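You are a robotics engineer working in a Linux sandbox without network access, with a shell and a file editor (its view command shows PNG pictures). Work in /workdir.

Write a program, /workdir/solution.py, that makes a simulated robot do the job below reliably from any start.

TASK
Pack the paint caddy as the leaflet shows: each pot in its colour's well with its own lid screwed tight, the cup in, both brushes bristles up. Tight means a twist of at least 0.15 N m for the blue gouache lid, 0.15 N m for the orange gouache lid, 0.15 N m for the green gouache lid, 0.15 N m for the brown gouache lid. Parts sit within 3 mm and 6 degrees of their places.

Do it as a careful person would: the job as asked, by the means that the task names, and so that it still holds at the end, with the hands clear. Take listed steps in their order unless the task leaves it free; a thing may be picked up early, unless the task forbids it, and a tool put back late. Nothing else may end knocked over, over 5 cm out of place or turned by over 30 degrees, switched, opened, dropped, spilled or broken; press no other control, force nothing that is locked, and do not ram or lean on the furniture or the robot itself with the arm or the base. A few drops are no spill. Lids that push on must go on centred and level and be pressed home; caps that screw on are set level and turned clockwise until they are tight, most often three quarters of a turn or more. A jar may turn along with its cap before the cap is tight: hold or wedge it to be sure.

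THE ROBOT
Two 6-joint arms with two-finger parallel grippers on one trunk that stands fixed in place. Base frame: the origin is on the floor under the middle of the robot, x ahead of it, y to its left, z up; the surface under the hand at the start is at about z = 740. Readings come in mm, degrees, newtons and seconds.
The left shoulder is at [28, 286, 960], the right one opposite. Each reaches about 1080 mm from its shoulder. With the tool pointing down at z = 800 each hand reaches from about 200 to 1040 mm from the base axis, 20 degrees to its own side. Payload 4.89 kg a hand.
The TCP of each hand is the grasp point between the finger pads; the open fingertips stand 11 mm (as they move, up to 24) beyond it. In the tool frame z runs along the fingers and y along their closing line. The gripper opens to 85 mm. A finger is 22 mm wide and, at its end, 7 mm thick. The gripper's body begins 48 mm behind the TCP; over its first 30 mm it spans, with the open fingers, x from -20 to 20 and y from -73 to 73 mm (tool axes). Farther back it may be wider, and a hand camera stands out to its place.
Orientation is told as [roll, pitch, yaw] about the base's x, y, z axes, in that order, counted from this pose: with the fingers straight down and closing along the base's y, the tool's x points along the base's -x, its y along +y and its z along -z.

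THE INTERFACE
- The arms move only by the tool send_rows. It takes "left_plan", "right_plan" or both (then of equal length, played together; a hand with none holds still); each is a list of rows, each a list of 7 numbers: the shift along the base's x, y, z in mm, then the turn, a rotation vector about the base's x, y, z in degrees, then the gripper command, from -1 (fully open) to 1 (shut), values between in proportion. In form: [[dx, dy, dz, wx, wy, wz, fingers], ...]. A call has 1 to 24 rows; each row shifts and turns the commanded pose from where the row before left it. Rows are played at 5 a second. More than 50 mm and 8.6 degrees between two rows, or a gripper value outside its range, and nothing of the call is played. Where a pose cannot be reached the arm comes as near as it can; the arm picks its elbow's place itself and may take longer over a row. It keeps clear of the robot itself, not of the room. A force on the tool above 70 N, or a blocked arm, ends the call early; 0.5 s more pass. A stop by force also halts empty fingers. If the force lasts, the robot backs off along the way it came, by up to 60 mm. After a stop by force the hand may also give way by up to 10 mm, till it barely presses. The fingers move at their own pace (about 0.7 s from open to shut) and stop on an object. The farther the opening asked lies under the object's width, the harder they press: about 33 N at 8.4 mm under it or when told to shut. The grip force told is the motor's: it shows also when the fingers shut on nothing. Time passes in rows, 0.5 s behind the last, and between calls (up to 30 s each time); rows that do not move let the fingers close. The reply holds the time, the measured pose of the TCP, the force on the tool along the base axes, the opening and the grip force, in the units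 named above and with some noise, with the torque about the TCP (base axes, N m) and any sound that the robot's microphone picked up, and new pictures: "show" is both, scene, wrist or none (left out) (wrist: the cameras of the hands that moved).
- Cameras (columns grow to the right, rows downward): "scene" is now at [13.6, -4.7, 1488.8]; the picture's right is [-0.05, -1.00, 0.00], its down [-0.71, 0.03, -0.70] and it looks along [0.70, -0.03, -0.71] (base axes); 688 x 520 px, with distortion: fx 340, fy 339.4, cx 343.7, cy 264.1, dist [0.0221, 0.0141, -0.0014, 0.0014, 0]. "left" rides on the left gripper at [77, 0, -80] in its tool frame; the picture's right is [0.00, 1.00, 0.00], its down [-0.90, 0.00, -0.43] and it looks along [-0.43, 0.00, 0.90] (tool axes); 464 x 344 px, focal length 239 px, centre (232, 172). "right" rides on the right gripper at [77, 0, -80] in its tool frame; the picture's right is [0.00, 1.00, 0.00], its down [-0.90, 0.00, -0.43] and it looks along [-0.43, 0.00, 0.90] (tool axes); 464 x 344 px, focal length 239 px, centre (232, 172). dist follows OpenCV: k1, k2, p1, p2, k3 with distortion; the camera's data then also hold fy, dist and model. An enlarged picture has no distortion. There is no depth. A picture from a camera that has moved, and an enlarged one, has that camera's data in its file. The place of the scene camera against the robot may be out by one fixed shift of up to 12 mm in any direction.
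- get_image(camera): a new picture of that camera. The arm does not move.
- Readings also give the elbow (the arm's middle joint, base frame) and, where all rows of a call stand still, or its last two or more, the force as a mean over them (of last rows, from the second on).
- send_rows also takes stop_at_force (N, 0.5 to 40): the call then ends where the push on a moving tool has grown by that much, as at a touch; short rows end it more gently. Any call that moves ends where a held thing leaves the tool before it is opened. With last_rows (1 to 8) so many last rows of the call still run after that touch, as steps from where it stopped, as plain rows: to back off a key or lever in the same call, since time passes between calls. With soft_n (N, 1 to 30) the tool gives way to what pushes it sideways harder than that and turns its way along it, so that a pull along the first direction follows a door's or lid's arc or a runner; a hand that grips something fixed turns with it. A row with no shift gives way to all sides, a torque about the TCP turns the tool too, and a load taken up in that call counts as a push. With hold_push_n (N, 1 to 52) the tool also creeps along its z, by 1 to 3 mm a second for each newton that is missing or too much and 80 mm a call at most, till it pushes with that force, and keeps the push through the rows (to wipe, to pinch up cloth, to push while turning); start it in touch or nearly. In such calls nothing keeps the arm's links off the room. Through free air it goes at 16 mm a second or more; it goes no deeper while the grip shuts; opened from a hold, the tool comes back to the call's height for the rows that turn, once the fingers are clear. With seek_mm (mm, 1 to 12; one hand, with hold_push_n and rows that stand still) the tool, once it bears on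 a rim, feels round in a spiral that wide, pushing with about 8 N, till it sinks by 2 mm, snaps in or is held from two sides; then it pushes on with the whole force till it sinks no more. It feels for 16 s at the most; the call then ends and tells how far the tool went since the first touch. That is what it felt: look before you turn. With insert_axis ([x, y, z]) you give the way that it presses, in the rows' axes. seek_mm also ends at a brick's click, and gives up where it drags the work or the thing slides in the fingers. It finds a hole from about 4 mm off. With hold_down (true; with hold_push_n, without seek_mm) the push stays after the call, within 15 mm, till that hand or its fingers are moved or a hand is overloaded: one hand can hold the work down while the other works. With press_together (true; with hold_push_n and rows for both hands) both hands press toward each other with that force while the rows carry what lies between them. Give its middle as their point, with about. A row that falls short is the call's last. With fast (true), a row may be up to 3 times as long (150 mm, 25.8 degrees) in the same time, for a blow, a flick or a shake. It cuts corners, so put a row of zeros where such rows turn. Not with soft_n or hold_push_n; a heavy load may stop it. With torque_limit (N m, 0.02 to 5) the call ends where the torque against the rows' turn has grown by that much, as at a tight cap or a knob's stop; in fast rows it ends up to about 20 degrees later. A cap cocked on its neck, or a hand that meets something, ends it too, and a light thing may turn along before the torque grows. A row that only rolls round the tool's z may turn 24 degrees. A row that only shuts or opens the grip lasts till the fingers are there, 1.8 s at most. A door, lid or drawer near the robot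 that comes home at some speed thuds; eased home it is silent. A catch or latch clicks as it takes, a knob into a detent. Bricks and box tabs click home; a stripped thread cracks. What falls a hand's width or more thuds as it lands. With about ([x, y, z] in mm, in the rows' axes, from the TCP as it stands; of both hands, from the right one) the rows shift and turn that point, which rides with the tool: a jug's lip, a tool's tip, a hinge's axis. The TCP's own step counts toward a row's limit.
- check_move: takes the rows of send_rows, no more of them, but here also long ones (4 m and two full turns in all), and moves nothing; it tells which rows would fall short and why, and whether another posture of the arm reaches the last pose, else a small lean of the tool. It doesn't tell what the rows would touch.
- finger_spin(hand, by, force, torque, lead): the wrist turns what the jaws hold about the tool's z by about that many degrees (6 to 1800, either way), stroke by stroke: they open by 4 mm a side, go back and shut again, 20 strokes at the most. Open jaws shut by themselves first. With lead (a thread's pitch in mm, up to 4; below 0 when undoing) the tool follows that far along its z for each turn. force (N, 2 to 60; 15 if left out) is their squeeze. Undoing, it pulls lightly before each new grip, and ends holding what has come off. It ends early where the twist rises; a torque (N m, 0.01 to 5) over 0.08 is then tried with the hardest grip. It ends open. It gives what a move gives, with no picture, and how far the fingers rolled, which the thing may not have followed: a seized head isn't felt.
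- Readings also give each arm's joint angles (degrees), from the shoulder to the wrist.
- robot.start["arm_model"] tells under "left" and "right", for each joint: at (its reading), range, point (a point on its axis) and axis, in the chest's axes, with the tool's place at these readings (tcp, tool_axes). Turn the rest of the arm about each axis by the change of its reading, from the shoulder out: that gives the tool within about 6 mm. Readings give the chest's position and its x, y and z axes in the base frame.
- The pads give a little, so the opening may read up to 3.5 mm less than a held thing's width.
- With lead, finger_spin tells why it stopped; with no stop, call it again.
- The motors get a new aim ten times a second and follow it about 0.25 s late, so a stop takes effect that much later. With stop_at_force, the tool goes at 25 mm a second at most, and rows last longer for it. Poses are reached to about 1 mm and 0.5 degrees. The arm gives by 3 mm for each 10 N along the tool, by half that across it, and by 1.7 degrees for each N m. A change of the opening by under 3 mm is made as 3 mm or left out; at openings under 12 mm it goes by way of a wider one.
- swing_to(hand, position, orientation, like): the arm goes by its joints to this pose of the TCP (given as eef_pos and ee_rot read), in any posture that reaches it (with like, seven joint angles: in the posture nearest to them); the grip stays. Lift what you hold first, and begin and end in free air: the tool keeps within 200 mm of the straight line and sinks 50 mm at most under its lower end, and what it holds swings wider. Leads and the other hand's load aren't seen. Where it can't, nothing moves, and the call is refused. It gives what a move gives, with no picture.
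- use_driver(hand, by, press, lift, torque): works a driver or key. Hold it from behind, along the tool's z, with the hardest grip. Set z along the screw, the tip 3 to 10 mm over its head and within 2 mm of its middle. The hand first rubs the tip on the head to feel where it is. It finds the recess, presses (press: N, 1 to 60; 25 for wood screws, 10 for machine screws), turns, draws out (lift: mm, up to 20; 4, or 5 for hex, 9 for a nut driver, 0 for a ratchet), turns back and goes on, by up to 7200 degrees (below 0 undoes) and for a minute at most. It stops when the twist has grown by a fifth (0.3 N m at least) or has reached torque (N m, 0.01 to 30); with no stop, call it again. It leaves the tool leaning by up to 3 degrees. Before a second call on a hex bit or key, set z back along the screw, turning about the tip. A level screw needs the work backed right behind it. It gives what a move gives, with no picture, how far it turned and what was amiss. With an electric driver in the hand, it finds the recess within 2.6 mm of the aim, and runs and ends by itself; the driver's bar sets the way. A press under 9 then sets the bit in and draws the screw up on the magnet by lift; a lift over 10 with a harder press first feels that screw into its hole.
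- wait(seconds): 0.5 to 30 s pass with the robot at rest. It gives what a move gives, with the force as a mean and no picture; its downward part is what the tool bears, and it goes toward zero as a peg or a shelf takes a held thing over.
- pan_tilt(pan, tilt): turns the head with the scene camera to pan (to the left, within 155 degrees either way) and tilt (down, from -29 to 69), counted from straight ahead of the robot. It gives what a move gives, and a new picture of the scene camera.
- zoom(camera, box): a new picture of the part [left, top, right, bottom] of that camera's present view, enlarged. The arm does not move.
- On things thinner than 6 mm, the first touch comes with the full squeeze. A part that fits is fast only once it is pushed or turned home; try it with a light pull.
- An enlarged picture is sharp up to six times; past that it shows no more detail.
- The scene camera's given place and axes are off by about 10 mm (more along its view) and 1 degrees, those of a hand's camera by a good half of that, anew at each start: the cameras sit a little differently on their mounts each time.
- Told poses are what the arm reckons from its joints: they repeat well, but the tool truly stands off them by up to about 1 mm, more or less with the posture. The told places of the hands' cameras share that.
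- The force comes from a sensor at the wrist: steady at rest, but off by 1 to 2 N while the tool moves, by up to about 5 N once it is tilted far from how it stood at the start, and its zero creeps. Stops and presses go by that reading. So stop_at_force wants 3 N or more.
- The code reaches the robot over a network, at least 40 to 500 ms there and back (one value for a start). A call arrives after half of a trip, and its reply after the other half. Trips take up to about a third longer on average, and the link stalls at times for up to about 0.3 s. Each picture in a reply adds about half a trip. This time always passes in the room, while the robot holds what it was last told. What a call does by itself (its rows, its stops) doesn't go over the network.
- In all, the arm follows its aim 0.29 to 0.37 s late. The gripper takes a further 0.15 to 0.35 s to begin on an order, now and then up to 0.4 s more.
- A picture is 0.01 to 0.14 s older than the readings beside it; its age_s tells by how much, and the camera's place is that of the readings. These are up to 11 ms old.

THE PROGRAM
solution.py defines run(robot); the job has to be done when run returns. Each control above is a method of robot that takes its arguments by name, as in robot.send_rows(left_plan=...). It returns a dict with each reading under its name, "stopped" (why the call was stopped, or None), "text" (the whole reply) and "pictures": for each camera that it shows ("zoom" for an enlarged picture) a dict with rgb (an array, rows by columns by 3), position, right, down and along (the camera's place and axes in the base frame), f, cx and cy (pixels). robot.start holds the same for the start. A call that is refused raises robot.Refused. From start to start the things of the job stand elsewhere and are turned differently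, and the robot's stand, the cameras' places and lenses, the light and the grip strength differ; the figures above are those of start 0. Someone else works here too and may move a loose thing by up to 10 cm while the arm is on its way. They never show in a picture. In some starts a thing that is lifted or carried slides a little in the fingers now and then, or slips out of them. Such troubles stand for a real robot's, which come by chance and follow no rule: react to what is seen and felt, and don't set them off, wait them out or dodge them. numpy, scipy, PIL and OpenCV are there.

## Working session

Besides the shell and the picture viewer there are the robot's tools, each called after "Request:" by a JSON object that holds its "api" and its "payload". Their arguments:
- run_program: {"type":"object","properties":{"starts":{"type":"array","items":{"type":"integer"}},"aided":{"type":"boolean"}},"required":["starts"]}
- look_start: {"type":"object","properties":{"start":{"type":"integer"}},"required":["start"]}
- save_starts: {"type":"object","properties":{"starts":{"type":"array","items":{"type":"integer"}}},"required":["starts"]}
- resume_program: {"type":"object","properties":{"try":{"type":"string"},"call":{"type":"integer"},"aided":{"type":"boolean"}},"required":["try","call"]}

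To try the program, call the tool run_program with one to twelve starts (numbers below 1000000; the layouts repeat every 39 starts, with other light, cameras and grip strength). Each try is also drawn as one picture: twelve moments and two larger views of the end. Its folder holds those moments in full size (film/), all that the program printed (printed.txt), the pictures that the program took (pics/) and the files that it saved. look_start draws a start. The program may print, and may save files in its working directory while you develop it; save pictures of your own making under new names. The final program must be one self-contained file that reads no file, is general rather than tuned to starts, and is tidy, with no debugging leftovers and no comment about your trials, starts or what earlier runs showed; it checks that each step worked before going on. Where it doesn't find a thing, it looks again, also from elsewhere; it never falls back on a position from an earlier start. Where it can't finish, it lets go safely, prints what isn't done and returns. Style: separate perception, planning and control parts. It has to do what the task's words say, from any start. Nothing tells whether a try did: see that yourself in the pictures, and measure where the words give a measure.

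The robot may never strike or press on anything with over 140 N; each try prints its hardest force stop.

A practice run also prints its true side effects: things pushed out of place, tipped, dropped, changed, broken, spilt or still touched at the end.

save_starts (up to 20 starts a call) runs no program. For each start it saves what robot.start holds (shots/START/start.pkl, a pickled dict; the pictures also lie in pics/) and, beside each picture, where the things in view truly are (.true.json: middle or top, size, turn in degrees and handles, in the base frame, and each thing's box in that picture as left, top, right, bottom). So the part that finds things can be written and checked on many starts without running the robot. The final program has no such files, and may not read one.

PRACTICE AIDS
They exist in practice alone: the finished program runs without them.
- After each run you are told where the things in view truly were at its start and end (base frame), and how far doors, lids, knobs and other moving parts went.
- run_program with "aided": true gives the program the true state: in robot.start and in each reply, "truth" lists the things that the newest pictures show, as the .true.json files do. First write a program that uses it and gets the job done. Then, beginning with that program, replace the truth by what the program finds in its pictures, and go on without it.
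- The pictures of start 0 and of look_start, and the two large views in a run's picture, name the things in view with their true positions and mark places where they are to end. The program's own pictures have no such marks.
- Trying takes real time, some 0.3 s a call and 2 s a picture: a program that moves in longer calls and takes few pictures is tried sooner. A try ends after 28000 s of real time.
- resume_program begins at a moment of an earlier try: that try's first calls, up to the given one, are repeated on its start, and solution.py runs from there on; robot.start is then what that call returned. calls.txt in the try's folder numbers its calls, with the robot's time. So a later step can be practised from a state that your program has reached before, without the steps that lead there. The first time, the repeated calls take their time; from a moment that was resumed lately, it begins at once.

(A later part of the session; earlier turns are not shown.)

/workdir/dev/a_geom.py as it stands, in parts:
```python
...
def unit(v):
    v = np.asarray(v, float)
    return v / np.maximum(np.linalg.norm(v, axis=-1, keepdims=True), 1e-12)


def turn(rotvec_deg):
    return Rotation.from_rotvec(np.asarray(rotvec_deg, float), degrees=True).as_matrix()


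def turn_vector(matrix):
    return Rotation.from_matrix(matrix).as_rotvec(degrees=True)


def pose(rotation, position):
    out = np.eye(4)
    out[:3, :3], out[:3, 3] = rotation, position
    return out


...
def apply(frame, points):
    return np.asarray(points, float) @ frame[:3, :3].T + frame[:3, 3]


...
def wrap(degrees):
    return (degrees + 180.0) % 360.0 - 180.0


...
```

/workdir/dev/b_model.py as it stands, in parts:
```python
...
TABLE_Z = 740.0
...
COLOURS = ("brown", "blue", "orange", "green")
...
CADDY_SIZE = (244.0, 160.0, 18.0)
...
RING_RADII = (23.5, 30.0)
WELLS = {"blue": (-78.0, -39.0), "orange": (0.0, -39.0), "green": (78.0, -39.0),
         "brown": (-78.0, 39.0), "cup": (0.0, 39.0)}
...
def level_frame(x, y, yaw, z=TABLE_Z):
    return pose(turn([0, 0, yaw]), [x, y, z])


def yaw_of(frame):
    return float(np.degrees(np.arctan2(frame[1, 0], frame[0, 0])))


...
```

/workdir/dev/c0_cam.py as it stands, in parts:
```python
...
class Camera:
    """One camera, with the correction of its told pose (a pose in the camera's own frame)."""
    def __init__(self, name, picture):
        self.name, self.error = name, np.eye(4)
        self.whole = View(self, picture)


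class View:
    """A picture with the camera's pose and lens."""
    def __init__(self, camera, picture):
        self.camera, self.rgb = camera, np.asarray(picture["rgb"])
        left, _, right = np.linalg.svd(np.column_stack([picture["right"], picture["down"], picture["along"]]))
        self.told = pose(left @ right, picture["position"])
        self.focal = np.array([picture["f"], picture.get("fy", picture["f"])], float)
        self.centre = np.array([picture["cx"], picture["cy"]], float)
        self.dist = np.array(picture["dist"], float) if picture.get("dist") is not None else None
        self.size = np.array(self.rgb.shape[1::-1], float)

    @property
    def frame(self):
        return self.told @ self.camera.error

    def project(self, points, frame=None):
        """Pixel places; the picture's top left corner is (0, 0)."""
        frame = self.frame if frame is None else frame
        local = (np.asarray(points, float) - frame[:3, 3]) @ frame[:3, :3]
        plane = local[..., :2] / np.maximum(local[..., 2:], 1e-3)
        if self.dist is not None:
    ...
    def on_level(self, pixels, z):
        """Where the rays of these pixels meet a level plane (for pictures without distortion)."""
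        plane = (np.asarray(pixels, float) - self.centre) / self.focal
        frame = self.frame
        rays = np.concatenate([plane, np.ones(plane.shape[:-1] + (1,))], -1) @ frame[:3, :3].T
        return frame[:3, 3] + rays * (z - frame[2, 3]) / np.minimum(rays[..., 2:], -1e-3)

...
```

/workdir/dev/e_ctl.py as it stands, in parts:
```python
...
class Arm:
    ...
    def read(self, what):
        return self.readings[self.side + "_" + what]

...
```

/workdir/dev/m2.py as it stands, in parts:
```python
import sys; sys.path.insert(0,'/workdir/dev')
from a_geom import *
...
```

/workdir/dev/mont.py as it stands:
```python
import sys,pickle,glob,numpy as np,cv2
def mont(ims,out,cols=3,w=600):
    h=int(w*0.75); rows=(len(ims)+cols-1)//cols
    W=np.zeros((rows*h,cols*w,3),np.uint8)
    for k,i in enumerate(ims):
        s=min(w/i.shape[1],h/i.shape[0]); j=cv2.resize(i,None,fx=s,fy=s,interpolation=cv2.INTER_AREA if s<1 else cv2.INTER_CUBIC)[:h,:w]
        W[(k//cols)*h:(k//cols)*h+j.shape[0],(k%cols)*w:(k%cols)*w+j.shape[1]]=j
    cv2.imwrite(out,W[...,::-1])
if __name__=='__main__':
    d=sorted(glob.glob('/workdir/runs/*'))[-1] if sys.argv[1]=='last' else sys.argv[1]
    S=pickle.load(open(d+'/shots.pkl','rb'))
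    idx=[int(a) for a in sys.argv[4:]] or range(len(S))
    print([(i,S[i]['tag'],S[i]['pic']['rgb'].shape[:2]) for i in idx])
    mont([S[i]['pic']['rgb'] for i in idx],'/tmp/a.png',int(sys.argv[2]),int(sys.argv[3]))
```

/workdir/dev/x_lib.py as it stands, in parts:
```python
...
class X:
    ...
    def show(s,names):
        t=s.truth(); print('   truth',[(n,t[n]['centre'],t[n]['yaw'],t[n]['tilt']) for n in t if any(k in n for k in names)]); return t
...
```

Request:
{"api": "run_program", "payload": {"starts": [3,5,8,14,15,19,28,29,32,36,37,50], "aided": true}}

```text
start 3: the program ran to its end; ended at 76 s after 51 calls; force stops 0; side effects: none; picture: runs/011_start3/film.png
truly, at the start (base frame, mm): wooden paint caddy middle [793.0, -85.0, 758.0], turned -91.0 degrees; blue gouache pot middle [612.0, 48.0, 765.0], turned -81.0 degrees; orange gouache pot middle [861.0, 239.0, 777.0], turned -92.0 degrees; green gouache pot middle [896.0, 33.0, 761.0], turned 179.0 degrees; brown gouache pot middle [674.0, 302.0, 777.0], turned 38.0 degrees; white brush cup middle [942.0, -109.0, 763.0], turned 52.0 degrees; thick stencil brush middle [863.0, -265.0, 770.0], turned -90.0 degrees; thin stencil brush middle [863.0, -325.0, 768.0], turned -90.0 degrees; blue gouache lid middle [608.0, -112.0, 746.0], turned 70.0 degrees; orange gouache lid middle [874.0, -375.0, 758.0], turned 2.0 degrees; green gouache lid middle [884.0, -458.0, 758.0], turned 16.0 degrees; brown gouache lid middle [936.0, -187.0, 746.0], turned -41.0 degrees; paint pot ware board middle [819.0, 223.0, 746.0], turned -89.0 degrees; lid ware board middle [825.0, -360.0, 753.0], turned -90.0 degrees
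truly, at the end (base frame, mm): wooden paint caddy middle [793.0, -85.0, 758.0], turned -91.0 degrees; blue gouache pot middle [612.0, 48.0, 765.0], turned -81.0 degrees; orange gouache pot middle [861.0, 239.0, 777.0], turned -92.0 degrees; green gouache pot middle [896.0, 33.0, 761.0], turned 179.0 degrees; brown gouache pot middle [674.0, 302.0, 777.0], turned 38.0 degrees; white brush cup middle [942.0, -109.0, 763.0], turned 52.0 degrees; thick stencil brush middle [863.0, -265.0, 770.0], turned -90.0 degrees; thin stencil brush middle [863.0, -325.0, 768.0], turned -90.0 degrees; blue gouache lid middle [608.0, -112.0, 746.0], turned 70.0 degrees; orange gouache lid middle [874.0, -375.0, 758.0], turned 2.0 degrees; green gouache lid middle [884.0, -458.0, 758.0], turned 16.0 degrees; brown gouache lid middle [936.0, -187.0, 746.0], turned -41.0 degrees

start 5: the program ran to its end; ended at 66 s after 51 calls; force stops 0; side effects: none; picture: runs/011_start5/film.png
truly, at the start (base frame, mm): wooden paint caddy middle [789.0, -77.0, 758.0], turned -96.0 degrees; blue gouache pot middle [767.0, 304.0, 777.0], turned 143.0 degrees; orange gouache pot middle [588.0, 69.0, 761.0], turned 91.0 degrees; green gouache pot middle [791.0, 132.0, 777.0], turned -85.0 degrees; brown gouache pot middle [618.0, 207.0, 765.0], turned -39.0 degrees; white brush cup middle [863.0, 178.0, 775.0], turned 75.0 degrees; thick stencil brush middle [863.0, -265.0, 770.0], turned -90.0 degrees; thin stencil brush middle [863.0, -325.0, 768.0], turned -90.0 degrees; blue gouache lid middle [863.0, -424.0, 758.0], turned 94.0 degrees; orange gouache lid middle [815.0, -506.0, 755.0], turned -147.0 degrees; green gouache lid middle [521.0, -317.0, 746.0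], turned -76.0 degrees; brown gouache lid middle [738.0, -460.0, 758.0], turned 120.0 degrees; lid ware board middle [825.0, -360.0, 753.0], turned -90.0 degrees; paint pot ware board middle [807.0, 205.0, 746.0], turned -90.0 degrees
truly, at the end (base frame, mm): wooden paint caddy middle [789.0, -77.0, 758.0], turned -96.0 degrees; blue gouache pot middle [767.0, 304.0, 777.0], turned 143.0 degrees; orange gouache pot middle [588.0, 69.0, 761.0], turned 91.0 degrees; green gouache pot middle [791.0, 132.0, 777.0], turned -85.0 degrees; brown gouache pot middle [618.0, 207.0, 765.0], turned -39.0 degrees; white brush cup middle [863.0, 178.0, 775.0], turned 75.0 degrees; thick stencil brush middle [863.0, -265.0, 770.0], turned -90.0 degrees; thin stencil brush middle [863.0, -325.0, 768.0], turned -90.0 degrees; blue gouache lid middle [863.0, -424.0, 758.0], turned 94.0 degrees; orange gouache lid middle [815.0, -506.0, 755.0], turned -147.0 degrees; green gouache lid middle [521.0, -317.0, 746.0], turned -76.0 degrees; brown gouache lid middle [738.0, -460.0, 758.0], turned 120.0 degrees

start 8: the program ran to its end; ended at 67 s after 51 calls; force stops 0; side effects: none; picture: runs/011_start8/film.png
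truly, at the start (base frame, mm): wooden paint caddy middle [836.0, -79.0, 758.0], turned -90.0 degrees; blue gouache pot middle [964.0, -1.0, 765.0], turned -142.0 degrees; orange gouache pot middle [924.0, 253.0, 777.0], turned -45.0 degrees; green gouache pot middle [702.0, -108.0, 765.0], turned -128.0 degrees; brown gouache pot middle [759.0, 138.0, 777.0], turned 71.0 degrees; white brush cup middle [981.0, 157.0, 775.0], turned -143.0 degrees; thick stencil brush middle [913.0, -265.0, 770.0], turned -90.0 degrees; thin stencil brush middle [913.0, -325.0, 768.0], turned -90.0 degrees; blue gouache lid middle [710.0, -338.0, 757.0], turned -89.0 degrees; orange gouache lid middle [775.0, -301.0, 758.0], turned -176.0 degrees; green gouache lid middle [564.0, -429.0, 746.0], turned -35.0 degrees; brown gouache lid middle [611.0, -129.0, 746.0], turned -94.0 degrees; paint pot ware board middle [866.0, 232.0, 746.0], turned -94.0 degrees; lid ware board middle [875.0, -360.0, 753.0], turned -90.0 degrees
truly, at the end (base frame, mm): wooden paint caddy middle [836.0, -79.0, 758.0], turned -90.0 degrees; blue gouache pot middle [964.0, -1.0, 765.0], turned -142.0 degrees; orange gouache pot middle [924.0, 253.0, 777.0], turned -45.0 degrees; green gouache pot middle [702.0, -108.0, 765.0], turned -128.0 degrees; brown gouache pot middle [759.0, 138.0, 777.0], turned 71.0 degrees; white brush cup middle [981.0, 157.0, 775.0], turned -143.0 degrees; thick stencil brush middle [913.0, -265.0, 770.0], turned -90.0 degrees; thin stencil brush middle [913.0, -325.0, 768.0], turned -90.0 degrees; blue gouache lid middle [710.0, -338.0, 757.0], turned -89.0 degrees; orange gouache lid middle [775.0, -301.0, 758.0], turned -176.0 degrees; green gouache lid middle [564.0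, -429.0, 746.0], turned -35.0 degrees; brown gouache lid middle [611.0, -129.0, 746.0], turned -94.0 degrees

start 14: the program ran to its end; ended at 65 s after 51 calls; force stops 0; side effects: none; picture: runs/011_start14/film.png
truly, at the start (base frame, mm): wooden paint caddy middle [773.0, -130.0, 758.0], turned -85.0 degrees; blue gouache pot middle [692.0, 236.0, 777.0], turned -175.0 degrees; orange gouache pot middle [833.0, 250.0, 777.0], turned -13.0 degrees; green gouache pot middle [626.0, 10.0, 765.0], turned 85.0 degrees; brown gouache pot middle [616.0, 199.0, 761.0], turned -91.0 degrees; white brush cup middle [888.0, 153.0, 775.0], turned 15.0 degrees; thick stencil brush middle [863.0, -315.0, 770.0], turned -90.0 degrees; thin stencil brush middle [863.0, -375.0, 768.0], turned -90.0 degrees; blue gouache lid middle [851.0, -498.0, 758.0], turned -65.0 degrees; orange gouache lid middle [553.0, -503.0, 746.0], turned 129.0 degrees; green gouache lid middle [571.0, -167.0, 746.0], turned -135.0 degrees; brown gouache lid middle [710.0, -625.0, 746.0], turned 1.0 degrees; lid ware board middle [825.0, -410.0, 753.0], turned -90.0 degrees; paint pot ware board middle [825.0, 160.0, 746.0], turned -90.0 degrees
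truly, at the end (base frame, mm): wooden paint caddy middle [773.0, -130.0, 758.0], turned -85.0 degrees; blue gouache pot middle [692.0, 236.0, 777.0], turned -175.0 degrees; orange gouache pot middle [833.0, 250.0, 777.0], turned -13.0 degrees; green gouache pot middle [626.0, 10.0, 765.0], turned 85.0 degrees; brown gouache pot middle [616.0, 199.0, 761.0], turned -91.0 degrees; white brush cup middle [888.0, 153.0, 775.0], turned 15.0 degrees; thick stencil brush middle [863.0, -315.0, 770.0], turned -90.0 degrees; thin stencil brush middle [863.0, -375.0, 768.0], turned -90.0 degrees; blue gouache lid middle [851.0, -498.0, 758.0], turned -65.0 degrees; orange gouache lid middle [553.0, -503.0, 746.0], turned 129.0 degrees; green gouache lid middle [571.0, -167.0, 746.0], turned -135.0 degrees; brown gouache lid middle [710.0, -625.0, 746.0], turned 1.0 degrees

start 15: the program crashed; ended at 63 s after 50 calls; force stops 0; side effects: none; picture: runs/011_start15/film.png
truly, at the start (base frame, mm): wooden paint caddy middle [822.0, -16.0, 758.0], turned -87.0 degrees; blue gouache pot middle [661.0, 64.0, 765.0], turned 48.0 degrees; orange gouache pot middle [894.0, 320.0, 777.0], turned -15.0 degrees; green gouache pot middle [805.0, 267.0, 777.0], turned 83.0 degrees; brown gouache pot middle [816.0, 365.0, 777.0], turned -79.0 degrees; white brush cup middle [707.0, 342.0, 775.0], turned 148.0 degrees; thick stencil brush middle [913.0, -215.0, 770.0], turned -90.0 degrees; thin stencil brush middle [913.0, -275.0, 768.0], turned -90.0 degrees; blue gouache lid middle [729.0, -182.0, 756.0], turned -97.0 degrees; orange gouache lid middle [596.0, -361.0, 746.0], turned 36.0 degrees; green gouache lid middle [993.0, -156.0, 753.0],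 turned -23.0 degrees; brown gouache lid middle [915.0, -395.0, 758.0], turned 149.0 degrees; lid ware board middle [875.0, -310.0, 753.0], turned -90.0 degrees; paint pot ware board middle [854.0, 274.0, 746.0], turned -88.0 degrees
truly, at the end (base frame, mm): wooden paint caddy middle [822.0, -16.0, 758.0], turned -87.0 degrees; blue gouache pot middle [661.0, 64.0, 765.0], turned 48.0 degrees; orange gouache pot middle [894.0, 320.0, 777.0], turned -15.0 degrees; green gouache pot middle [805.0, 267.0, 777.0], turned 83.0 degrees; brown gouache pot middle [816.0, 365.0, 777.0], turned -79.0 degrees; white brush cup middle [707.0, 342.0, 775.0], turned 148.0 degrees; thick stencil brush middle [913.0, -215.0, 770.0], turned -90.0 degrees; thin stencil brush middle [913.0, -275.0, 768.0], turned -90.0 degrees; blue gouache lid middle [729.0, -182.0, 756.0], turned -97.0 degrees; orange gouache lid middle [596.0, -361.0, 746.0], turned 36.0 degrees; green gouache lid middle [993.0, -156.0, 753.0], turned -23.0 degrees; brown gouache lid middle [915.0, -395.0, 758.0], turned 149.0 degrees; lid ware board middle [875.0, -310.0, 753.0], turned -90.0 degrees; paint caddy leaflet middle [1140.0, -25.0, 873.0], turned -90.0 degrees
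Traceback (most recent call last):
  File "solution.py", line 624, in run
    a.park()
    ~~~~~~^^
  File "solution.py", line 584, in park
    self.travel(goal)
    ~~~~~~~~~~~^^^^^^
  File "solution.py", line 576, in travel
    raise Trouble("no clear way for the %s hand" % self.side)
<run_path>.Trouble: no clear way for the right hand

start 19: the program ran to its end; ended at 72 s after 51 calls; force stops 0; side effects: none; picture: runs/011_start19/film.png
truly, at the start (base frame, mm): wooden paint caddy middle [826.0, -62.0, 758.0], turned -90.0 degrees; blue gouache pot middle [862.0, 303.0, 777.0], turned -178.0 degrees; orange gouache pot middle [841.0, 136.0, 777.0], turned 149.0 degrees; green gouache pot middle [680.0, 108.0, 765.0], turned -24.0 degrees; brown gouache pot middle [693.0, 205.0, 765.0], turned -37.0 degrees; white brush cup middle [780.0, 301.0, 775.0], turned -147.0 degrees; thick stencil brush middle [913.0, -265.0, 770.0], turned -90.0 degrees; thin stencil brush middle [913.0, -325.0, 768.0], turned -90.0 degrees; blue gouache lid middle [981.0, -209.0, 753.0], turned -125.0 degrees; orange gouache lid middle [730.0, -491.0, 756.0], turned -170.0 degrees; green gouache lid middle [961.0, -401.0, 758.0], turned 25.0 degrees; brown gouache lid middle [672.0, -208.0, 746.0], turned -65.0 degrees; lid ware board middle [875.0, -360.0, 753.0], turned -90.0 degrees
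truly, at the end (base frame, mm): wooden paint caddy middle [826.0, -62.0, 758.0], turned -90.0 degrees; blue gouache pot middle [862.0, 303.0, 777.0], turned -178.0 degrees; orange gouache pot middle [841.0, 136.0, 777.0], turned 149.0 degrees; green gouache pot middle [680.0, 108.0, 765.0], turned -24.0 degrees; brown gouache pot middle [693.0, 205.0, 765.0], turned -37.0 degrees; white brush cup middle [780.0, 301.0, 775.0], turned -147.0 degrees; thick stencil brush middle [913.0, -265.0, 770.0], turned -90.0 degrees; thin stencil brush middle [913.0, -325.0, 768.0], turned -90.0 degrees; blue gouache lid middle [981.0, -209.0, 753.0], turned -125.0 degrees; orange gouache lid middle [730.0, -491.0, 756.0], turned -170.0 degrees; green gouache lid middle [961.0, -401.0, 758.0], turned 25.0 degrees; brown gouache lid middle [672.0, -208.0, 746.0], turned -65.0 degrees

start 28: the program ran to its end; ended at 61 s after 51 calls; force stops 0; side effects: none; picture: runs/011_start28/film.png
truly, at the start (base frame, mm): wooden paint caddy middle [875.0, -75.0, 758.0], turned -90.0 degrees; blue gouache pot middle [732.0, 146.0, 765.0], turned 153.0 degrees; orange gouache pot middle [1002.0, 146.0, 777.0], turned -3.0 degrees; green gouache pot middle [818.0, 320.0, 777.0], turned 123.0 degrees; brown gouache pot middle [998.0, -27.0, 765.0], turned 66.0 degrees; white brush cup middle [884.0, 136.0, 775.0], turned 40.0 degrees; thick stencil brush middle [963.0, -265.0, 770.0], turned -90.0 degrees; thin stencil brush middle [963.0, -325.0, 768.0], turned -90.0 degrees; blue gouache lid middle [758.0, -325.0, 756.0], turned 104.0 degrees; orange gouache lid middle [823.0, -506.0, 754.0], turned 94.0 degrees; green gouache lid middle [976.0, -412.0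, 758.0], turned 80.0 degrees; brown gouache lid middle [647.0, -413.0, 746.0], turned 171.0 degrees
truly, at the end (base frame, mm): wooden paint caddy middle [875.0, -75.0, 758.0], turned -90.0 degrees; blue gouache pot middle [732.0, 146.0, 765.0], turned 153.0 degrees; orange gouache pot middle [1002.0, 146.0, 777.0], turned -3.0 degrees; green gouache pot middle [818.0, 320.0, 777.0], turned 123.0 degrees; brown gouache pot middle [998.0, -27.0, 765.0], turned 66.0 degrees; white brush cup middle [884.0, 136.0, 775.0], turned 40.0 degrees; thick stencil brush middle [963.0, -265.0, 770.0], turned -90.0 degrees; thin stencil brush middle [963.0, -325.0, 768.0], turned -90.0 degrees; blue gouache lid middle [758.0, -325.0, 756.0], turned 104.0 degrees; orange gouache lid middle [823.0, -506.0, 754.0], turned 94.0 degrees; green gouache lid middle [976.0, -412.0, 758.0], turned 80.0 degrees; brown gouache lid middle [647.0, -413.0, 746.0], turned 171.0 degrees

start 29: the program crashed; ended at 75 s after 50 calls; force stops 0; side effects: none; picture: runs/011_start29/film.png
truly, at the start (base frame, mm): wooden paint caddy middle [831.0, -16.0, 758.0], turned -88.0 degrees; blue gouache pot middle [1000.0, 76.0, 761.0], turned 0.0 degrees; orange gouache pot middle [750.0, 326.0, 777.0], turned -98.0 degrees; green gouache pot middle [685.0, 106.0, 765.0], turned 104.0 degrees; brown gouache pot middle [667.0, -6.0, 765.0], turned 111.0 degrees; white brush cup middle [827.0, 258.0, 775.0], turned -126.0 degrees; thick stencil brush middle [913.0, -215.0, 770.0], turned -90.0 degrees; thin stencil brush middle [913.0, -275.0, 768.0], turned -90.0 degrees; blue gouache lid middle [711.0, -274.0, 757.0], turned -14.0 degrees; orange gouache lid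 middle [654.0, -390.0, 746.0], turned -117.0 degrees; green gouache lid middle [668.0, -133.0, 746.0], turned -36.0 degrees; brown gouache lid middle [882.0, -454.0, 755.0], turned 59.0 degrees; lid ware board middle [875.0, -310.0, 753.0], turned -90.0 degrees; paint pot ware board middle [875.0, 260.0, 746.0], turned -90.0 degrees
truly, at the end (base frame, mm): wooden paint caddy middle [831.0, -16.0, 758.0], turned -88.0 degrees; blue gouache pot middle [1000.0, 76.0, 761.0], turned 0.0 degrees; orange gouache pot middle [750.0, 326.0, 777.0], turned -98.0 degrees; green gouache pot middle [685.0, 106.0, 765.0], turned 104.0 degrees; brown gouache pot middle [667.0, -6.0, 765.0], turned 111.0 degrees; white brush cup middle [827.0, 258.0, 775.0], turned -126.0 degrees; thick stencil brush middle [913.0, -215.0, 770.0], turned -90.0 degrees; thin stencil brush middle [913.0, -275.0, 768.0], turned -90.0 degrees; blue gouache lid middle [711.0, -274.0, 757.0], turned -14.0 degrees; orange gouache lid middle [654.0, -390.0, 746.0], turned -117.0 degrees; green gouache lid middle [668.0, -133.0, 746.0], turned -36.0 degrees; brown gouache lid middle [882.0, -454.0, 755.0], turned 59.0 degrees; lid ware board middle [875.0, -310.0, 753.0], turned -90.0 degrees
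Traceback (most recent call last):
  File "solution.py", line 624, in run
    a.park()
    ~~~~~~^^
  File "solution.py", line 584, in park
    self.travel(goal)
    ~~~~~~~~~~~^^^^^^
  File "solution.py", line 576, in travel
    raise Trouble("no clear way for the %s hand" % self.side)
<run_path>.Trouble: no clear way for the right hand

start 32: the program ran to its end; ended at 67 s after 51 calls; force stops 0; side effects: none; picture: runs/011_start32/film.png
truly, at the start (base frame, mm): wooden paint caddy middle [675.0, -75.0, 758.0], turned -90.0 degrees; blue gouache pot middle [524.0, 149.0, 765.0], turned -136.0 degrees; orange gouache pot middle [528.0, 257.0, 765.0], turned -30.0 degrees; green gouache pot middle [847.0, 33.0, 761.0], turned 0.0 degrees; brown gouache pot middle [803.0, 146.0, 777.0], turned 93.0 degrees; white brush cup middle [757.0, 279.0, 775.0], turned -82.0 degrees; thick stencil brush middle [763.0, -265.0, 770.0], turned -90.0 degrees; thin stencil brush middle [763.0, -325.0, 768.0], turned -90.0 degrees; blue gouache lid middle [820.0, -163.0, 746.0], turned -20.0 degrees; orange gouache lid middle [654.0, -501.0, 756.0], turned -120.0 degrees; green gouache lid middle [808.0, -31.0, 746.0], turned -7.0 degrees; brown gouache lid middle [448.0, -382.0, 746.0], turned -178.0 degrees; lid ware board middle [725.0, -360.0, 753.0], turned -90.0 degrees; paint pot ware board middle [725.0, 210.0, 746.0], turned -90.0 degrees
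truly, at the end (base frame, mm): wooden paint caddy middle [675.0, -75.0, 758.0], turned -90.0 degrees; blue gouache pot middle [524.0, 149.0, 765.0], turned -136.0 degrees; orange gouache pot middle [528.0, 257.0, 765.0], turned -30.0 degrees; green gouache pot middle [847.0, 33.0, 761.0], turned 0.0 degrees; brown gouache pot middle [803.0, 146.0, 777.0], turned 93.0 degrees; white brush cup middle [757.0, 279.0, 775.0], turned -82.0 degrees; thick stencil brush middle [763.0, -265.0, 770.0], turned -90.0 degrees; thin stencil brush middle [763.0, -325.0, 768.0], turned -90.0 degrees; blue gouache lid middle [820.0, -163.0, 746.0], turned -20.0 degrees; orange gouache lid middle [654.0, -501.0, 756.0], turned -120.0 degrees; green gouache lid middle [808.0, -31.0, 746.0], turned -7.0 degrees; brown gouache lid middle [448.0, -382.0, 746.0], turned -178.0 degrees

start 36: the program crashed; ended at 58 s after 50 calls; force stops 0; side effects: none; picture: runs/011_start36/film.png
truly, at the start (base frame, mm): wooden paint caddy middle [840.0, -32.0, 758.0], turned -88.0 degrees; blue gouache pot middle [718.0, 321.0, 777.0], turned -70.0 degrees; orange gouache pot middle [848.0, 161.0, 777.0], turned -177.0 degrees; green gouache pot middle [687.0, 112.0, 765.0], turned 148.0 degrees; brown gouache pot middle [910.0, 302.0, 777.0], turned -103.0 degrees; white brush cup middle [690.0, 251.0, 769.0], turned -4.0 degrees; thick stencil brush middle [913.0, -215.0, 770.0], turned -90.0 degrees; thin stencil brush middle [913.0, -275.0, 768.0], turned -90.0 degrees; blue gouache lid middle [795.0, -508.0, 746.0], turned -122.0 degrees; orange gouache lid middle [709.0, -356.0, 756.0], turned 121.0 degrees; green gouache lid middle [796.0, -282.0, 758.0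], turned -135.0 degrees; brown gouache lid middle [926.0, -338.0, 758.0], turned -95.0 degrees; lid ware board middle [875.0, -310.0, 753.0], turned -90.0 degrees
truly, at the end (base frame, mm): wooden paint caddy middle [840.0, -32.0, 758.0], turned -88.0 degrees; blue gouache pot middle [718.0, 321.0, 777.0], turned -70.0 degrees; orange gouache pot middle [848.0, 161.0, 777.0], turned -177.0 degrees; green gouache pot middle [687.0, 112.0, 765.0], turned 148.0 degrees; brown gouache pot middle [910.0, 302.0, 777.0], turned -103.0 degrees; white brush cup middle [690.0, 251.0, 769.0], turned -4.0 degrees; thick stencil brush middle [913.0, -215.0, 770.0], turned -90.0 degrees; thin stencil brush middle [913.0, -275.0, 768.0], turned -90.0 degrees; blue gouache lid middle [795.0, -508.0, 746.0], turned -122.0 degrees; orange gouache lid middle [709.0, -356.0, 756.0], turned 121.0 degrees; green gouache lid middle [796.0, -282.0, 758.0], turned -135.0 degrees; brown gouache lid middle [926.0, -338.0, 758.0], turned -95.0 degrees; lid ware board middle [875.0, -310.0, 753.0], turned -90.0 degrees; paint caddy leaflet middle [1145.0, -16.0, 873.0], turned -91.0 degrees
Traceback (most recent call last):
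  File "solution.py", line 624, in run
    a.park()
    ~~~~~~^^
  File "solution.py", line 584, in park
    self.travel(goal)
    ~~~~~~~~~~~^^^^^^
  File "solution.py", line 576, in travel
    raise Trouble("no clear way for the %s hand" % self.side)
<run_path>.Trouble: no clear way for the right hand

start 37: the program ran to its end; ended at 68 s after 51 calls; force stops 0; side effects: none; picture: runs/011_start37/film.png
truly, at the start (base frame, mm): wooden paint caddy middle [821.0, -17.0, 758.0], turned -92.0 degrees; blue gouache pot middle [784.0, 316.0, 777.0], turned -39.0 degrees; orange gouache pot middle [681.0, 120.0, 765.0], turned 110.0 degrees; green gouache pot middle [844.0, 209.0, 777.0], turned -175.0 degrees; brown gouache pot middle [957.0, -92.0, 765.0], turned 173.0 degrees; white brush cup middle [992.0, 266.0, 775.0], turned -51.0 degrees; thick stencil brush middle [885.0, -214.0, 770.0], turned -86.0 degrees; thin stencil brush middle [889.0, -274.0, 768.0], turned -86.0 degrees; blue gouache lid middle [642.0, -96.0, 746.0], turned -114.0 degrees; orange gouache lid middle [672.0, -215.0, 754.0], turned -51.0 degrees; green gouache lid middle [844.0, -458.0, 755.0], turned -48.0 degrees; brown gouache lid middle [688.0, -296.0, 757.0], turned 139.0 degrees; lid ware board middle [853.0, -311.0, 753.0], turned -86.0 degrees; paint pot ware board middle [875.0, 260.0, 746.0], turned -90.0 degrees
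truly, at the end (base frame, mm): wooden paint caddy middle [821.0, -17.0, 758.0], turned -92.0 degrees; blue gouache pot middle [784.0, 316.0, 777.0], turned -39.0 degrees; orange gouache pot middle [681.0, 120.0, 765.0], turned 110.0 degrees; green gouache pot middle [844.0, 209.0, 777.0], turned -175.0 degrees; brown gouache pot middle [957.0, -92.0, 765.0], turned 173.0 degrees; white brush cup middle [992.0, 266.0, 775.0], turned -51.0 degrees; thick stencil brush middle [885.0, -214.0, 770.0], turned -86.0 degrees; thin stencil brush middle [889.0, -274.0, 768.0], turned -86.0 degrees; blue gouache lid middle [642.0, -96.0, 746.0], turned -114.0 degrees; orange gouache lid middle [672.0, -215.0, 754.0], turned -51.0 degrees; green gouache lid middle [844.0, -458.0, 755.0], turned -48.0 degrees; brown gouache lid middle [688.0, -296.0, 757.0], turned 139.0 degrees

start 50: the program ran to its end; ended at 86 s after 51 calls; force stops 0; side effects: none; picture: runs/011_start50/film.png
truly, at the start (base frame, mm): wooden paint caddy middle [663.0, -65.0, 758.0], turned -91.0 degrees; blue gouache pot middle [518.0, 116.0, 765.0], turned 151.0 degrees; orange gouache pot middle [713.0, 121.0, 777.0], turned -49.0 degrees; green gouache pot middle [782.0, 268.0, 777.0], turned 17.0 degrees; brown gouache pot middle [589.0, 283.0, 777.0], turned 36.0 degrees; white brush cup middle [832.0, 16.0, 762.0], turned 2.0 degrees; thick stencil brush middle [763.0, -265.0, 770.0], turned -90.0 degrees; thin stencil brush middle [763.0, -325.0, 768.0], turned -90.0 degrees; blue gouache lid middle [794.0, -378.0, 758.0], turned 44.0 degrees; orange gouache lid middle [836.0, -136.0, 746.0], turned 97.0 degrees; green gouache lid middle [841.0, -32.0, 746.0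], turned 59.0 degrees; brown gouache lid middle [640.0, -575.0, 746.0], turned -4.0 degrees; paint pot ware board middle [725.0, 210.0, 746.0], turned -90.0 degrees; lid ware board middle [725.0, -360.0, 753.0], turned -90.0 degrees
truly, at the end (base frame, mm): wooden paint caddy middle [663.0, -65.0, 758.0], turned -91.0 degrees; blue gouache pot middle [518.0, 116.0, 765.0], turned 151.0 degrees; orange gouache pot middle [713.0, 121.0, 777.0], turned -49.0 degrees; green gouache pot middle [782.0, 268.0, 777.0], turned 17.0 degrees; brown gouache pot middle [589.0, 283.0, 777.0], turned 36.0 degrees; white brush cup middle [832.0, 16.0, 762.0], turned 2.0 degrees; thick stencil brush middle [763.0, -265.0, 770.0], turned -90.0 degrees; thin stencil brush middle [763.0, -325.0, 768.0], turned -90.0 degrees; blue gouache lid middle [794.0, -378.0, 758.0], turned 44.0 degrees; orange gouache lid middle [836.0, -136.0, 746.0], turned 97.0 degrees; green gouache lid middle [841.0, -32.0, 746.0], turned 59.0 degrees; brown gouache lid middle [640.0, -575.0, 746.0], turned -4.0 degrees
```

```bash
cd /workdir; cat > dev/c1_caddy.py <<'E'


# ======================================================================================
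# Perception: edges, the caddy and the cameras' calibration
# ======================================================================================

def sample(image, pixels):
    """Bilinear samples of an image at pixel places of shape (rows, columns, 2)."""
    pixels = np.clip(np.asarray(pixels, np.float32) - 0.5, -5.0, 5000.0)
    return cv2.remap(image, pixels[..., 0], pixels[..., 1], cv2.INTER_LINEAR, borderMode=cv2.BORDER_REPLICATE)


def ramp(values, low, high):
    return np.clip((values - low) / (high - low), 0.0, 1.0)


class TopView:
    """Pictures laid onto a level plane; rows run along x and columns along y."""

    def __init__(self, lower, upper, cell):
        self.lower, self.cell = np.array(lower[:2], float), cell
        self.grid = np.stack(np.meshgrid(np.arange(lower[0], upper[0], cell), np.arange(lower[1], upper[1], cell),
                                         indexing="ij"), -1)

    def lay(self, views, z, layer):
        points = np.dstack([self.grid, np.full(self.grid.shape[:2], z)])
        out, depth = np.zeros(points.shape[:2], np.float32), np.zeros(points.shape[:2])
        for view in views:
            pixels = view.project(points)
            margin = np.minimum(pixels, view.size - pixels).min(-1)
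            out = np.where(margin > depth, sample(layer(view), pixels), out)
            depth = np.maximum(depth, margin)
        return out

    def point(self, row, column):
        return self.lower + self.cell * np.array([row, column], float)


def search_caddy(views, lower, upper, yaws):
    """The caddy's frame where its coloured rings match best, and how well (about 1 at best)."""
    top = TopView(lower, upper, 2.0)
    radius = np.hypot(*np.mgrid[-20:21, -20:21]) * top.cell
    ring = (radius > RING_RADII[0]) & (radius < RING_RADII[1])
    around = (radius > RING_RADII[1] + 3.0) & (radius < RING_RADII[1] + 9.0)
    kernel = (ring / ring.sum() - around / around.sum()).astype(np.float32)
    match = {c: cv2.filter2D(top.lay(views, TABLE_Z + CADDY_SIZE[2], lambda v: v.paint(c)), -1, kernel)
             for c in COLOURS}
    best = (-np.inf, None)
    for yaw in yaws:
        total = 0.0
        for colour, response in match.items():
            shift = turn([0, 0, yaw])[:2, :2] @ WELLS[colour] / top.cell
            total = total + cv2.warpAffine(response, np.array([[1, 0, -shift[1]], [0, 1, -shift[0]]]), response.shape[::-1])
        row, column = np.unravel_index(np.argmax(total), total.shape)
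        if total[row, column] > best[0]:
            best = (float(total[row, column]), level_frame(*top.point(row, column), yaw))
    return best[1], best[0] / len(COLOURS)


class Edges:
    """Edge points found in a picture, each with the model point that belongs on it."""

    def __init__(self, view, model, pixels, normals, scale):
        self.view, self.model, self.pixels, self.normals, self.scale = view, model, pixels, normals, scale

    def misses(self, frame, camera_frame=None):
        """How far, in mm, each model point lies off its edge when the model is at that frame."""
        shown = self.view.project(apply(frame, self.model), camera_frame)
        return ((shown - self.pixels) * self.normals).sum(-1) / self.scale


def scan_edges(view, pixels, normals, reach, gap, inner, outer=None):
    """Along each outward normal, the offset of the best colour edge and its strength.

    inner and outer are maps of how well a pixel fits the inside and the outside of the edge;
    they are read `gap` pixels to either side. Near edges are preferred."""
    pace = 0.5 if reach < 14.0 else reach / 28.0
    lag, count = max(int(round(gap / pace)), 2), int(np.ceil(reach / pace))
    offsets = np.arange(-count - lag - 1, count + lag + 2) * pace
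    lines = pixels[:, None] + offsets[None, :, None] * normals[:, None]
    tangents = normals[:, None, ::-1] * [1, -1] * max(0.6 * gap, 1.0)
    colour = sum(sample(view.tone, lines + k * tangents) for k in (-1, 0, 1)) / 3
    slope = np.linalg.norm(ndimage.gaussian_filter1d(colour, 0.4 * lag, axis=1, order=1), axis=-1) * lag
    slope = slope[:, lag:-lag]
    fit = np.ones(slope.shape)
    if inner is not None:
        inside = ndimage.uniform_filter1d(sample(inner, lines), lag, axis=1)
        beyond = 1.0 - inside if outer is None else ndimage.uniform_filter1d(sample(outer, lines), lag, axis=1)
        fit = inside[:, :-2 * lag] * beyond[:, 2 * lag:]
    left, middle, right = slope[:, :-2], slope[:, 1:-1], slope[:, 2:]
    offsets = offsets[lag + 1:-lag - 1]
    strength = np.where((middle >= left) & (middle > right), fit[:, 1:-1] * middle / (middle + 0.03), 0.0)
    pick = np.argmax(strength * np.exp(-0.5 * (offsets / (0.8 * reach)) ** 2), axis=1)
    rows = np.arange(len(pick))
    left, middle, right = left[rows, pick], middle[rows, pick], right[rows, pick]
    found = offsets[pick] + pace * np.clip(0.5 * (left - right) / np.minimum(left - 2 * middle + right, -1e-9), -1, 1)
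    usable = view.inside(pixels + found[:, None] * normals, gap + 1.0)
    return found, strength[rows, pick] * usable


def loop_normals(pixels):
    """Outward normals of a closed convex curve in a picture."""
    normals = unit((np.roll(pixels, -1, 0) - np.roll(pixels, 1, 0))[:, ::-1] * [1, -1])
    return normals * np.sign(((pixels - pixels.mean(0)) * normals).sum())


def ring_edges(view, caddy, reach_mm, camera_frame=None):
    """The outer edges of the four coloured rings, near where that caddy frame puts them."""
    angles = np.linspace(0, 2 * np.pi, 60, endpoint=False)
    parts = []
    for colour in COLOURS:
        model = np.column_stack([WELLS[colour][0] + RING_RADII[1] * np.cos(angles),
                                 WELLS[colour][1] + RING_RADII[1] * np.sin(angles), np.full(60, CADDY_SIZE[2])])
        pixels = view.project(apply(caddy, model), camera_frame)
        scale = view.scale(apply(caddy, model[0]))
        if not view.inside(pixels).any():
            continue
        normals = loop_normals(pixels)
        found, strength = scan_edges(view, pixels, normals, max(reach_mm * scale, 2.0), max(1.3 * scale, 1.8),
                                     view.paint(colour, faint=True), view.paint("wood"))
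        keep = strength > 0.12
        parts.append((model[keep], (pixels + found[:, None] * normals)[keep], normals[keep], np.full(keep.sum(), scale)))
    if not parts:
        parts = [(np.zeros((0, 3)), np.zeros((0, 2)), np.zeros((0, 2)), np.zeros(0))]
    return Edges(view, *[np.concatenate(column) for column in zip(*parts)])


def nudge(values):
    """A small pose change from a shift (mm) and a turn (degrees)."""
    return pose(turn(values[3:6]), values[:3])


def robust(misses, width):
    """Residuals that grow ever more slowly past `width`, so that false edges count little."""
    return np.sign(misses) * np.sqrt(np.log1p((misses / width) ** 2))


def ring_sighting(view, caddy):
    """The rings' edges in a picture whose camera may be well off its told pose; None if they don't show."""
    middle = caddy[:3, 3]
    rough, match = search_caddy([view], middle - 190.0, middle + 190.0, yaw_of(caddy) + np.arange(-8, 9, 2))
    if match < 0.15:
        return None
    change, told = np.zeros(6), view.frame
    for reach in (5.0, 3.0, 1.5):
        edges = ring_edges(view, rough, reach, told @ nudge(change))
        if len(edges.model) < 70:
            return None
        change = least_squares(lambda v: np.concatenate([robust(edges.misses(rough, told @ nudge(v)), reach / 4),
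                                                         v / [15, 15, 15, 2, 2, 2]]), change, method="lm").x
    keep = np.abs(edges.misses(rough, told @ nudge(change))) < 0.7
    return Edges(view, edges.model[keep], edges.pixels[keep], edges.normals[keep], edges.scale[keep])


def calibrate(sightings, caddy):
    """Sets each camera's error from sightings of the rings, and gives the caddy's true frame.

    Each hand sighting gets a small shift of its own, as the arm's told pose is a little out."""
    cameras = list({s.view.camera.name: s.view.camera for s in sightings}.values())
    spread = np.concatenate([[8, 8, 12, 1, 1, 1] if c.name == "scene" else [4, 4, 5, .5, .5, .5] for c in cameras]
                            + [[0.3, 0.3, 0.3, 0.05, 0.05, 0.05]] * len(sightings))

    def unpack(values):
        changes = [nudge(v) for v in values[3:].reshape(-1, 6)]
        frame = level_frame(*(caddy[:2, 3] + values[:2]), yaw_of(caddy) + values[2])
        return frame, dict(zip([c.name for c in cameras], changes)), changes[len(cameras):]

    def residuals(values):
        frame, errors, slack = unpack(values)
        return np.concatenate([s.misses(frame, s.view.told @ errors[s.view.camera.name] @ own) / 0.4
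                               for s, own in zip(sightings, slack)] + [values[3:] / spread])

    frame, errors, _ = unpack(least_squares(residuals, np.zeros(3 + len(spread)), method="lm").x)
    for camera in cameras:
        camera.error = errors[camera.name]
    return frame


def track_caddy(view, caddy):
    """The caddy's frame as this picture shows it near the given one, or None."""
    change = np.zeros(3)
    frame_of = lambda v: level_frame(*(caddy[:2, 3] + v[:2]), yaw_of(caddy) + v[2])
    for reach in (4.0, 2.0):
        edges = ring_edges(view, frame_of(change), reach)
        if len(edges.model) < 25:
            return None
        change = least_squares(lambda v: np.concatenate([robust(edges.misses(frame_of(v)), reach / 4), v / [5, 5, 1]]),
                               change, method="lm").x
    agreeing = np.abs(edges.misses(frame_of(change))) < 0.8
    return frame_of(change) if agreeing.sum() >= 22 and agreeing.mean() > 0.6 else None
E
cat > dev/c0b_paint.py <<'E'


def paint_map(rgb, name, faint):
    """How much each pixel (white-balanced, 0 to 1) looks like that paint or material, from 0 to 1."""
    hue, saturation, value = cv2.split(cv2.cvtColor(rgb, cv2.COLOR_RGB2HSV))
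    near = lambda middle, width, soft: ramp(np.abs(wrap(hue - middle)), width + soft, width)
    if name == "blue":
        return near(218, 20, 12) * ramp(saturation, 0.15, 0.3)
    if name == "green":
        return near(120, 28, 15) * ramp(saturation, *((0.15, 0.28) if faint else (0.38, 0.5)))
    if name == "orange":
        return near(28, 9, 5) * ramp(saturation, *((0.45, 0.58) if faint else (0.62, 0.75)))
    if name == "brown":
        return near(14, 10, 8) * ramp(saturation, 0.15, 0.3) * ramp(value, 0.85, 0.7)
    if name == "wood":
        return near(42, 12, 8) * ramp(saturation, 0.08, 0.18) * ramp(saturation, 0.8, 0.65)
E
python3 - <<'E'
s=open('/workdir/dev/c0_cam.py').read()
s=s.replace('''        self.name, self.error = name, np.eye(4)
''','''        self.name, self.error, self.gains = name, np.eye(4), np.ones(3, np.float32)
''')
s=s.replace('''        self.size = np.array(self.rgb.shape[1::-1], float)
''','''        self.size = np.array(self.rgb.shape[1::-1], float)
        self.tone = np.sqrt(self.rgb.astype(np.float32) / 255.0 + 0.02)
        self.maps = {}

    def paint(self, name, faint=False):
        key = (name, faint, tuple(self.camera.gains))
        if key not in self.maps:
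            smooth = cv2.GaussianBlur(self.rgb.astype(np.float32) / 255.0, (0, 0), 0.8)
            self.maps[key] = paint_map(smooth * self.camera.gains, name, faint).astype(np.float32)
        return self.maps[key]
''')
open('/workdir/dev/c0_cam.py','w').write(s)
E
cat > dev/lib.py <<'E'
import glob,pickle,os,sys
exec(''.join(open(f).read() for f in sorted(glob.glob('/workdir/dev/[a-e]*_*.py'))))
sys.path.insert(0,'/workdir/dev')
from mont import mont
np.set_printoptions(precision=2,suppress=True,linewidth=220)
def tname(n): return n.replace(' gouache','').replace(' stencil','').replace('white brush ','')
def load(d):
    S=pickle.load(open(d+'/shots.pkl','rb')); st=pickle.load(open(d+'/start.pkl','rb'))
    cams={n:Camera(n,p) for n,p in st['pictures'].items()}
    T={}
    for s in S:
        s['view']=View(cams[s['cam']],s['pic']); T.update({tname(t['name']):t for t in s['truth']})
    return S,cams,T,st
DIRS=sorted(glob.glob('/workdir/runs/01[01]_start*'))
E
cat > dev/t1.py <<'E'
from lib import *
import time
out={}
for d in DIRS:
    S,cams,T,st=load(d); t0=time.time()
    c,m=search_caddy([s['view'] for s in S if s['tag']=='tile'],(450,-500),(1100,350),np.arange(-180,180,3))
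    sg=[ring_sighting(s['view'],c) for s in S if s['tag'] in('caddy','calib')]
    n=[len(s.model) if s else 0 for s in sg]; sg=[s for s in sg if s]
    f=calibrate(sg,c); tc=T['wooden paint caddy']
    print(d[-7:],'%.2f'%m,n,'err',f[:2,3]-tc['centre'][:2],'%.1f'%(yaw_of(f)-tc['yaw']),'rms',np.array([np.std(s.misses(f)) for s in sg]),'mean %.2f'%np.mean([np.mean(s.misses(f)) for s in sg]),'%.1fs'%(time.time()-t0))
    out[d]=({n:c.error for n,c in cams.items()},f)
pickle.dump(out,open('/tmp/cal.pkl','wb'))
for n,e in out[d][0].items(): print(n,e[:3,3],turn_vector(e[:3,:3]))
E
cd dev; python3 t1.py
```

```text
start11 0.29 [240, 222, 235, 174, 240, 218, 225] err [ 0.9  -0.18] 0.6 rms [0.09 0.58 0.5  0.67 0.34 0.28 0.38] mean 0.19 0.9s
_start2 0.48 [240, 207, 191, 170, 222, 213, 51] err [1.2  0.44] 0.6 rms [0.08 1.53 1.14 0.35 1.96 1.23 1.77] mean 0.31 0.8s
start14 0.35 [240, 239, 239, 140, 240, 213, 240] err [-0.01 -0.04] -0.2 rms [0.09 0.3  0.42 0.49 0.81 0.77 0.49] mean 0.19 0.7s
start15 0.57 [240, 240, 240, 217, 240, 240, 235] err [ 0.37 -0.32] -0.2 rms [0.07 0.22 0.47 0.57 0.52 0.33 0.3 ] mean 0.17 0.7s
start19 0.34 [138, 237, 240, 219, 240, 212, 206] err [ 0.15 -0.54] -0.0 rms [0.1  0.34 0.55 0.36 0.72 0.34 0.42] mean 0.18 0.7s
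start28 0.41 [240, 227, 211, 210, 217, 190, 172] err [0.22 0.99] 0.3 rms [0.11 0.47 0.58 0.28 0.85 0.6  0.43] mean 0.20 0.8s
start29 0.35 [240, 197, 211, 184, 184, 199, 191] err [ 0.46 -0.39] 0.6 rms [0.11 1.16 1.04 0.46 0.45 0.4  0.62] mean 0.16 0.8s
_start3 0.39 [240, 240, 227, 148, 240, 212, 139] err [ 0.7  -0.89] 0.3 rms [0.11 0.29 0.22 0.38 0.71 0.53 0.39] mean 0.18 0.7s
start32 0.45 [240, 240, 240, 232, 240, 224, 235] err [0.88 0.19] 0.2 rms [0.1  0.64 0.21 0.61 0.45 0.61 0.36] mean 0.14 0.8s
start36 0.54 [240, 228, 225, 185, 189, 206, 168] err [0.76 0.43] -0.2 rms [0.07 0.64 0.51 0.78 0.63 0.56 0.47] mean 0.17 0.8s
start37 0.58 [240, 218, 227, 182, 183, 191, 67] err [1.57 0.21] 0.8 rms [0.08 1.13 0.86 0.44 2.35 1.24 1.81] mean 0.17 0.8s
_start5 0.60 [240, 240, 240, 75, 228, 235, 203] err [0.96 1.  ] 0.6 rms [0.1  2.23 1.47 1.73 0.56 0.65 0.38] mean 0.30 0.8s
start50 0.43 [240, 239, 240, 216, 240, 226, 232] err [ 0.67 -0.67] 0.5 rms [0.08 0.62 0.37 0.48 0.23 0.4  0.25] mean 0.14 0.7s
_start8 0.66 [240, 238, 225, 206, 240, 222, 236] err [0.8  0.62] 0.3 rms [0.08 0.92 0.45 0.66 0.19 0.51 0.43] mean 0.16 0.8s
scene [-4.49  9.85 18.33] [0.63 0.8  0.63]
right [ 4.46  0.07 -6.28] [0.23 0.71 0.02]
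left [ 1.68 -5.01 -1.62] [ 0.58 -0.06  0.1 ]
```

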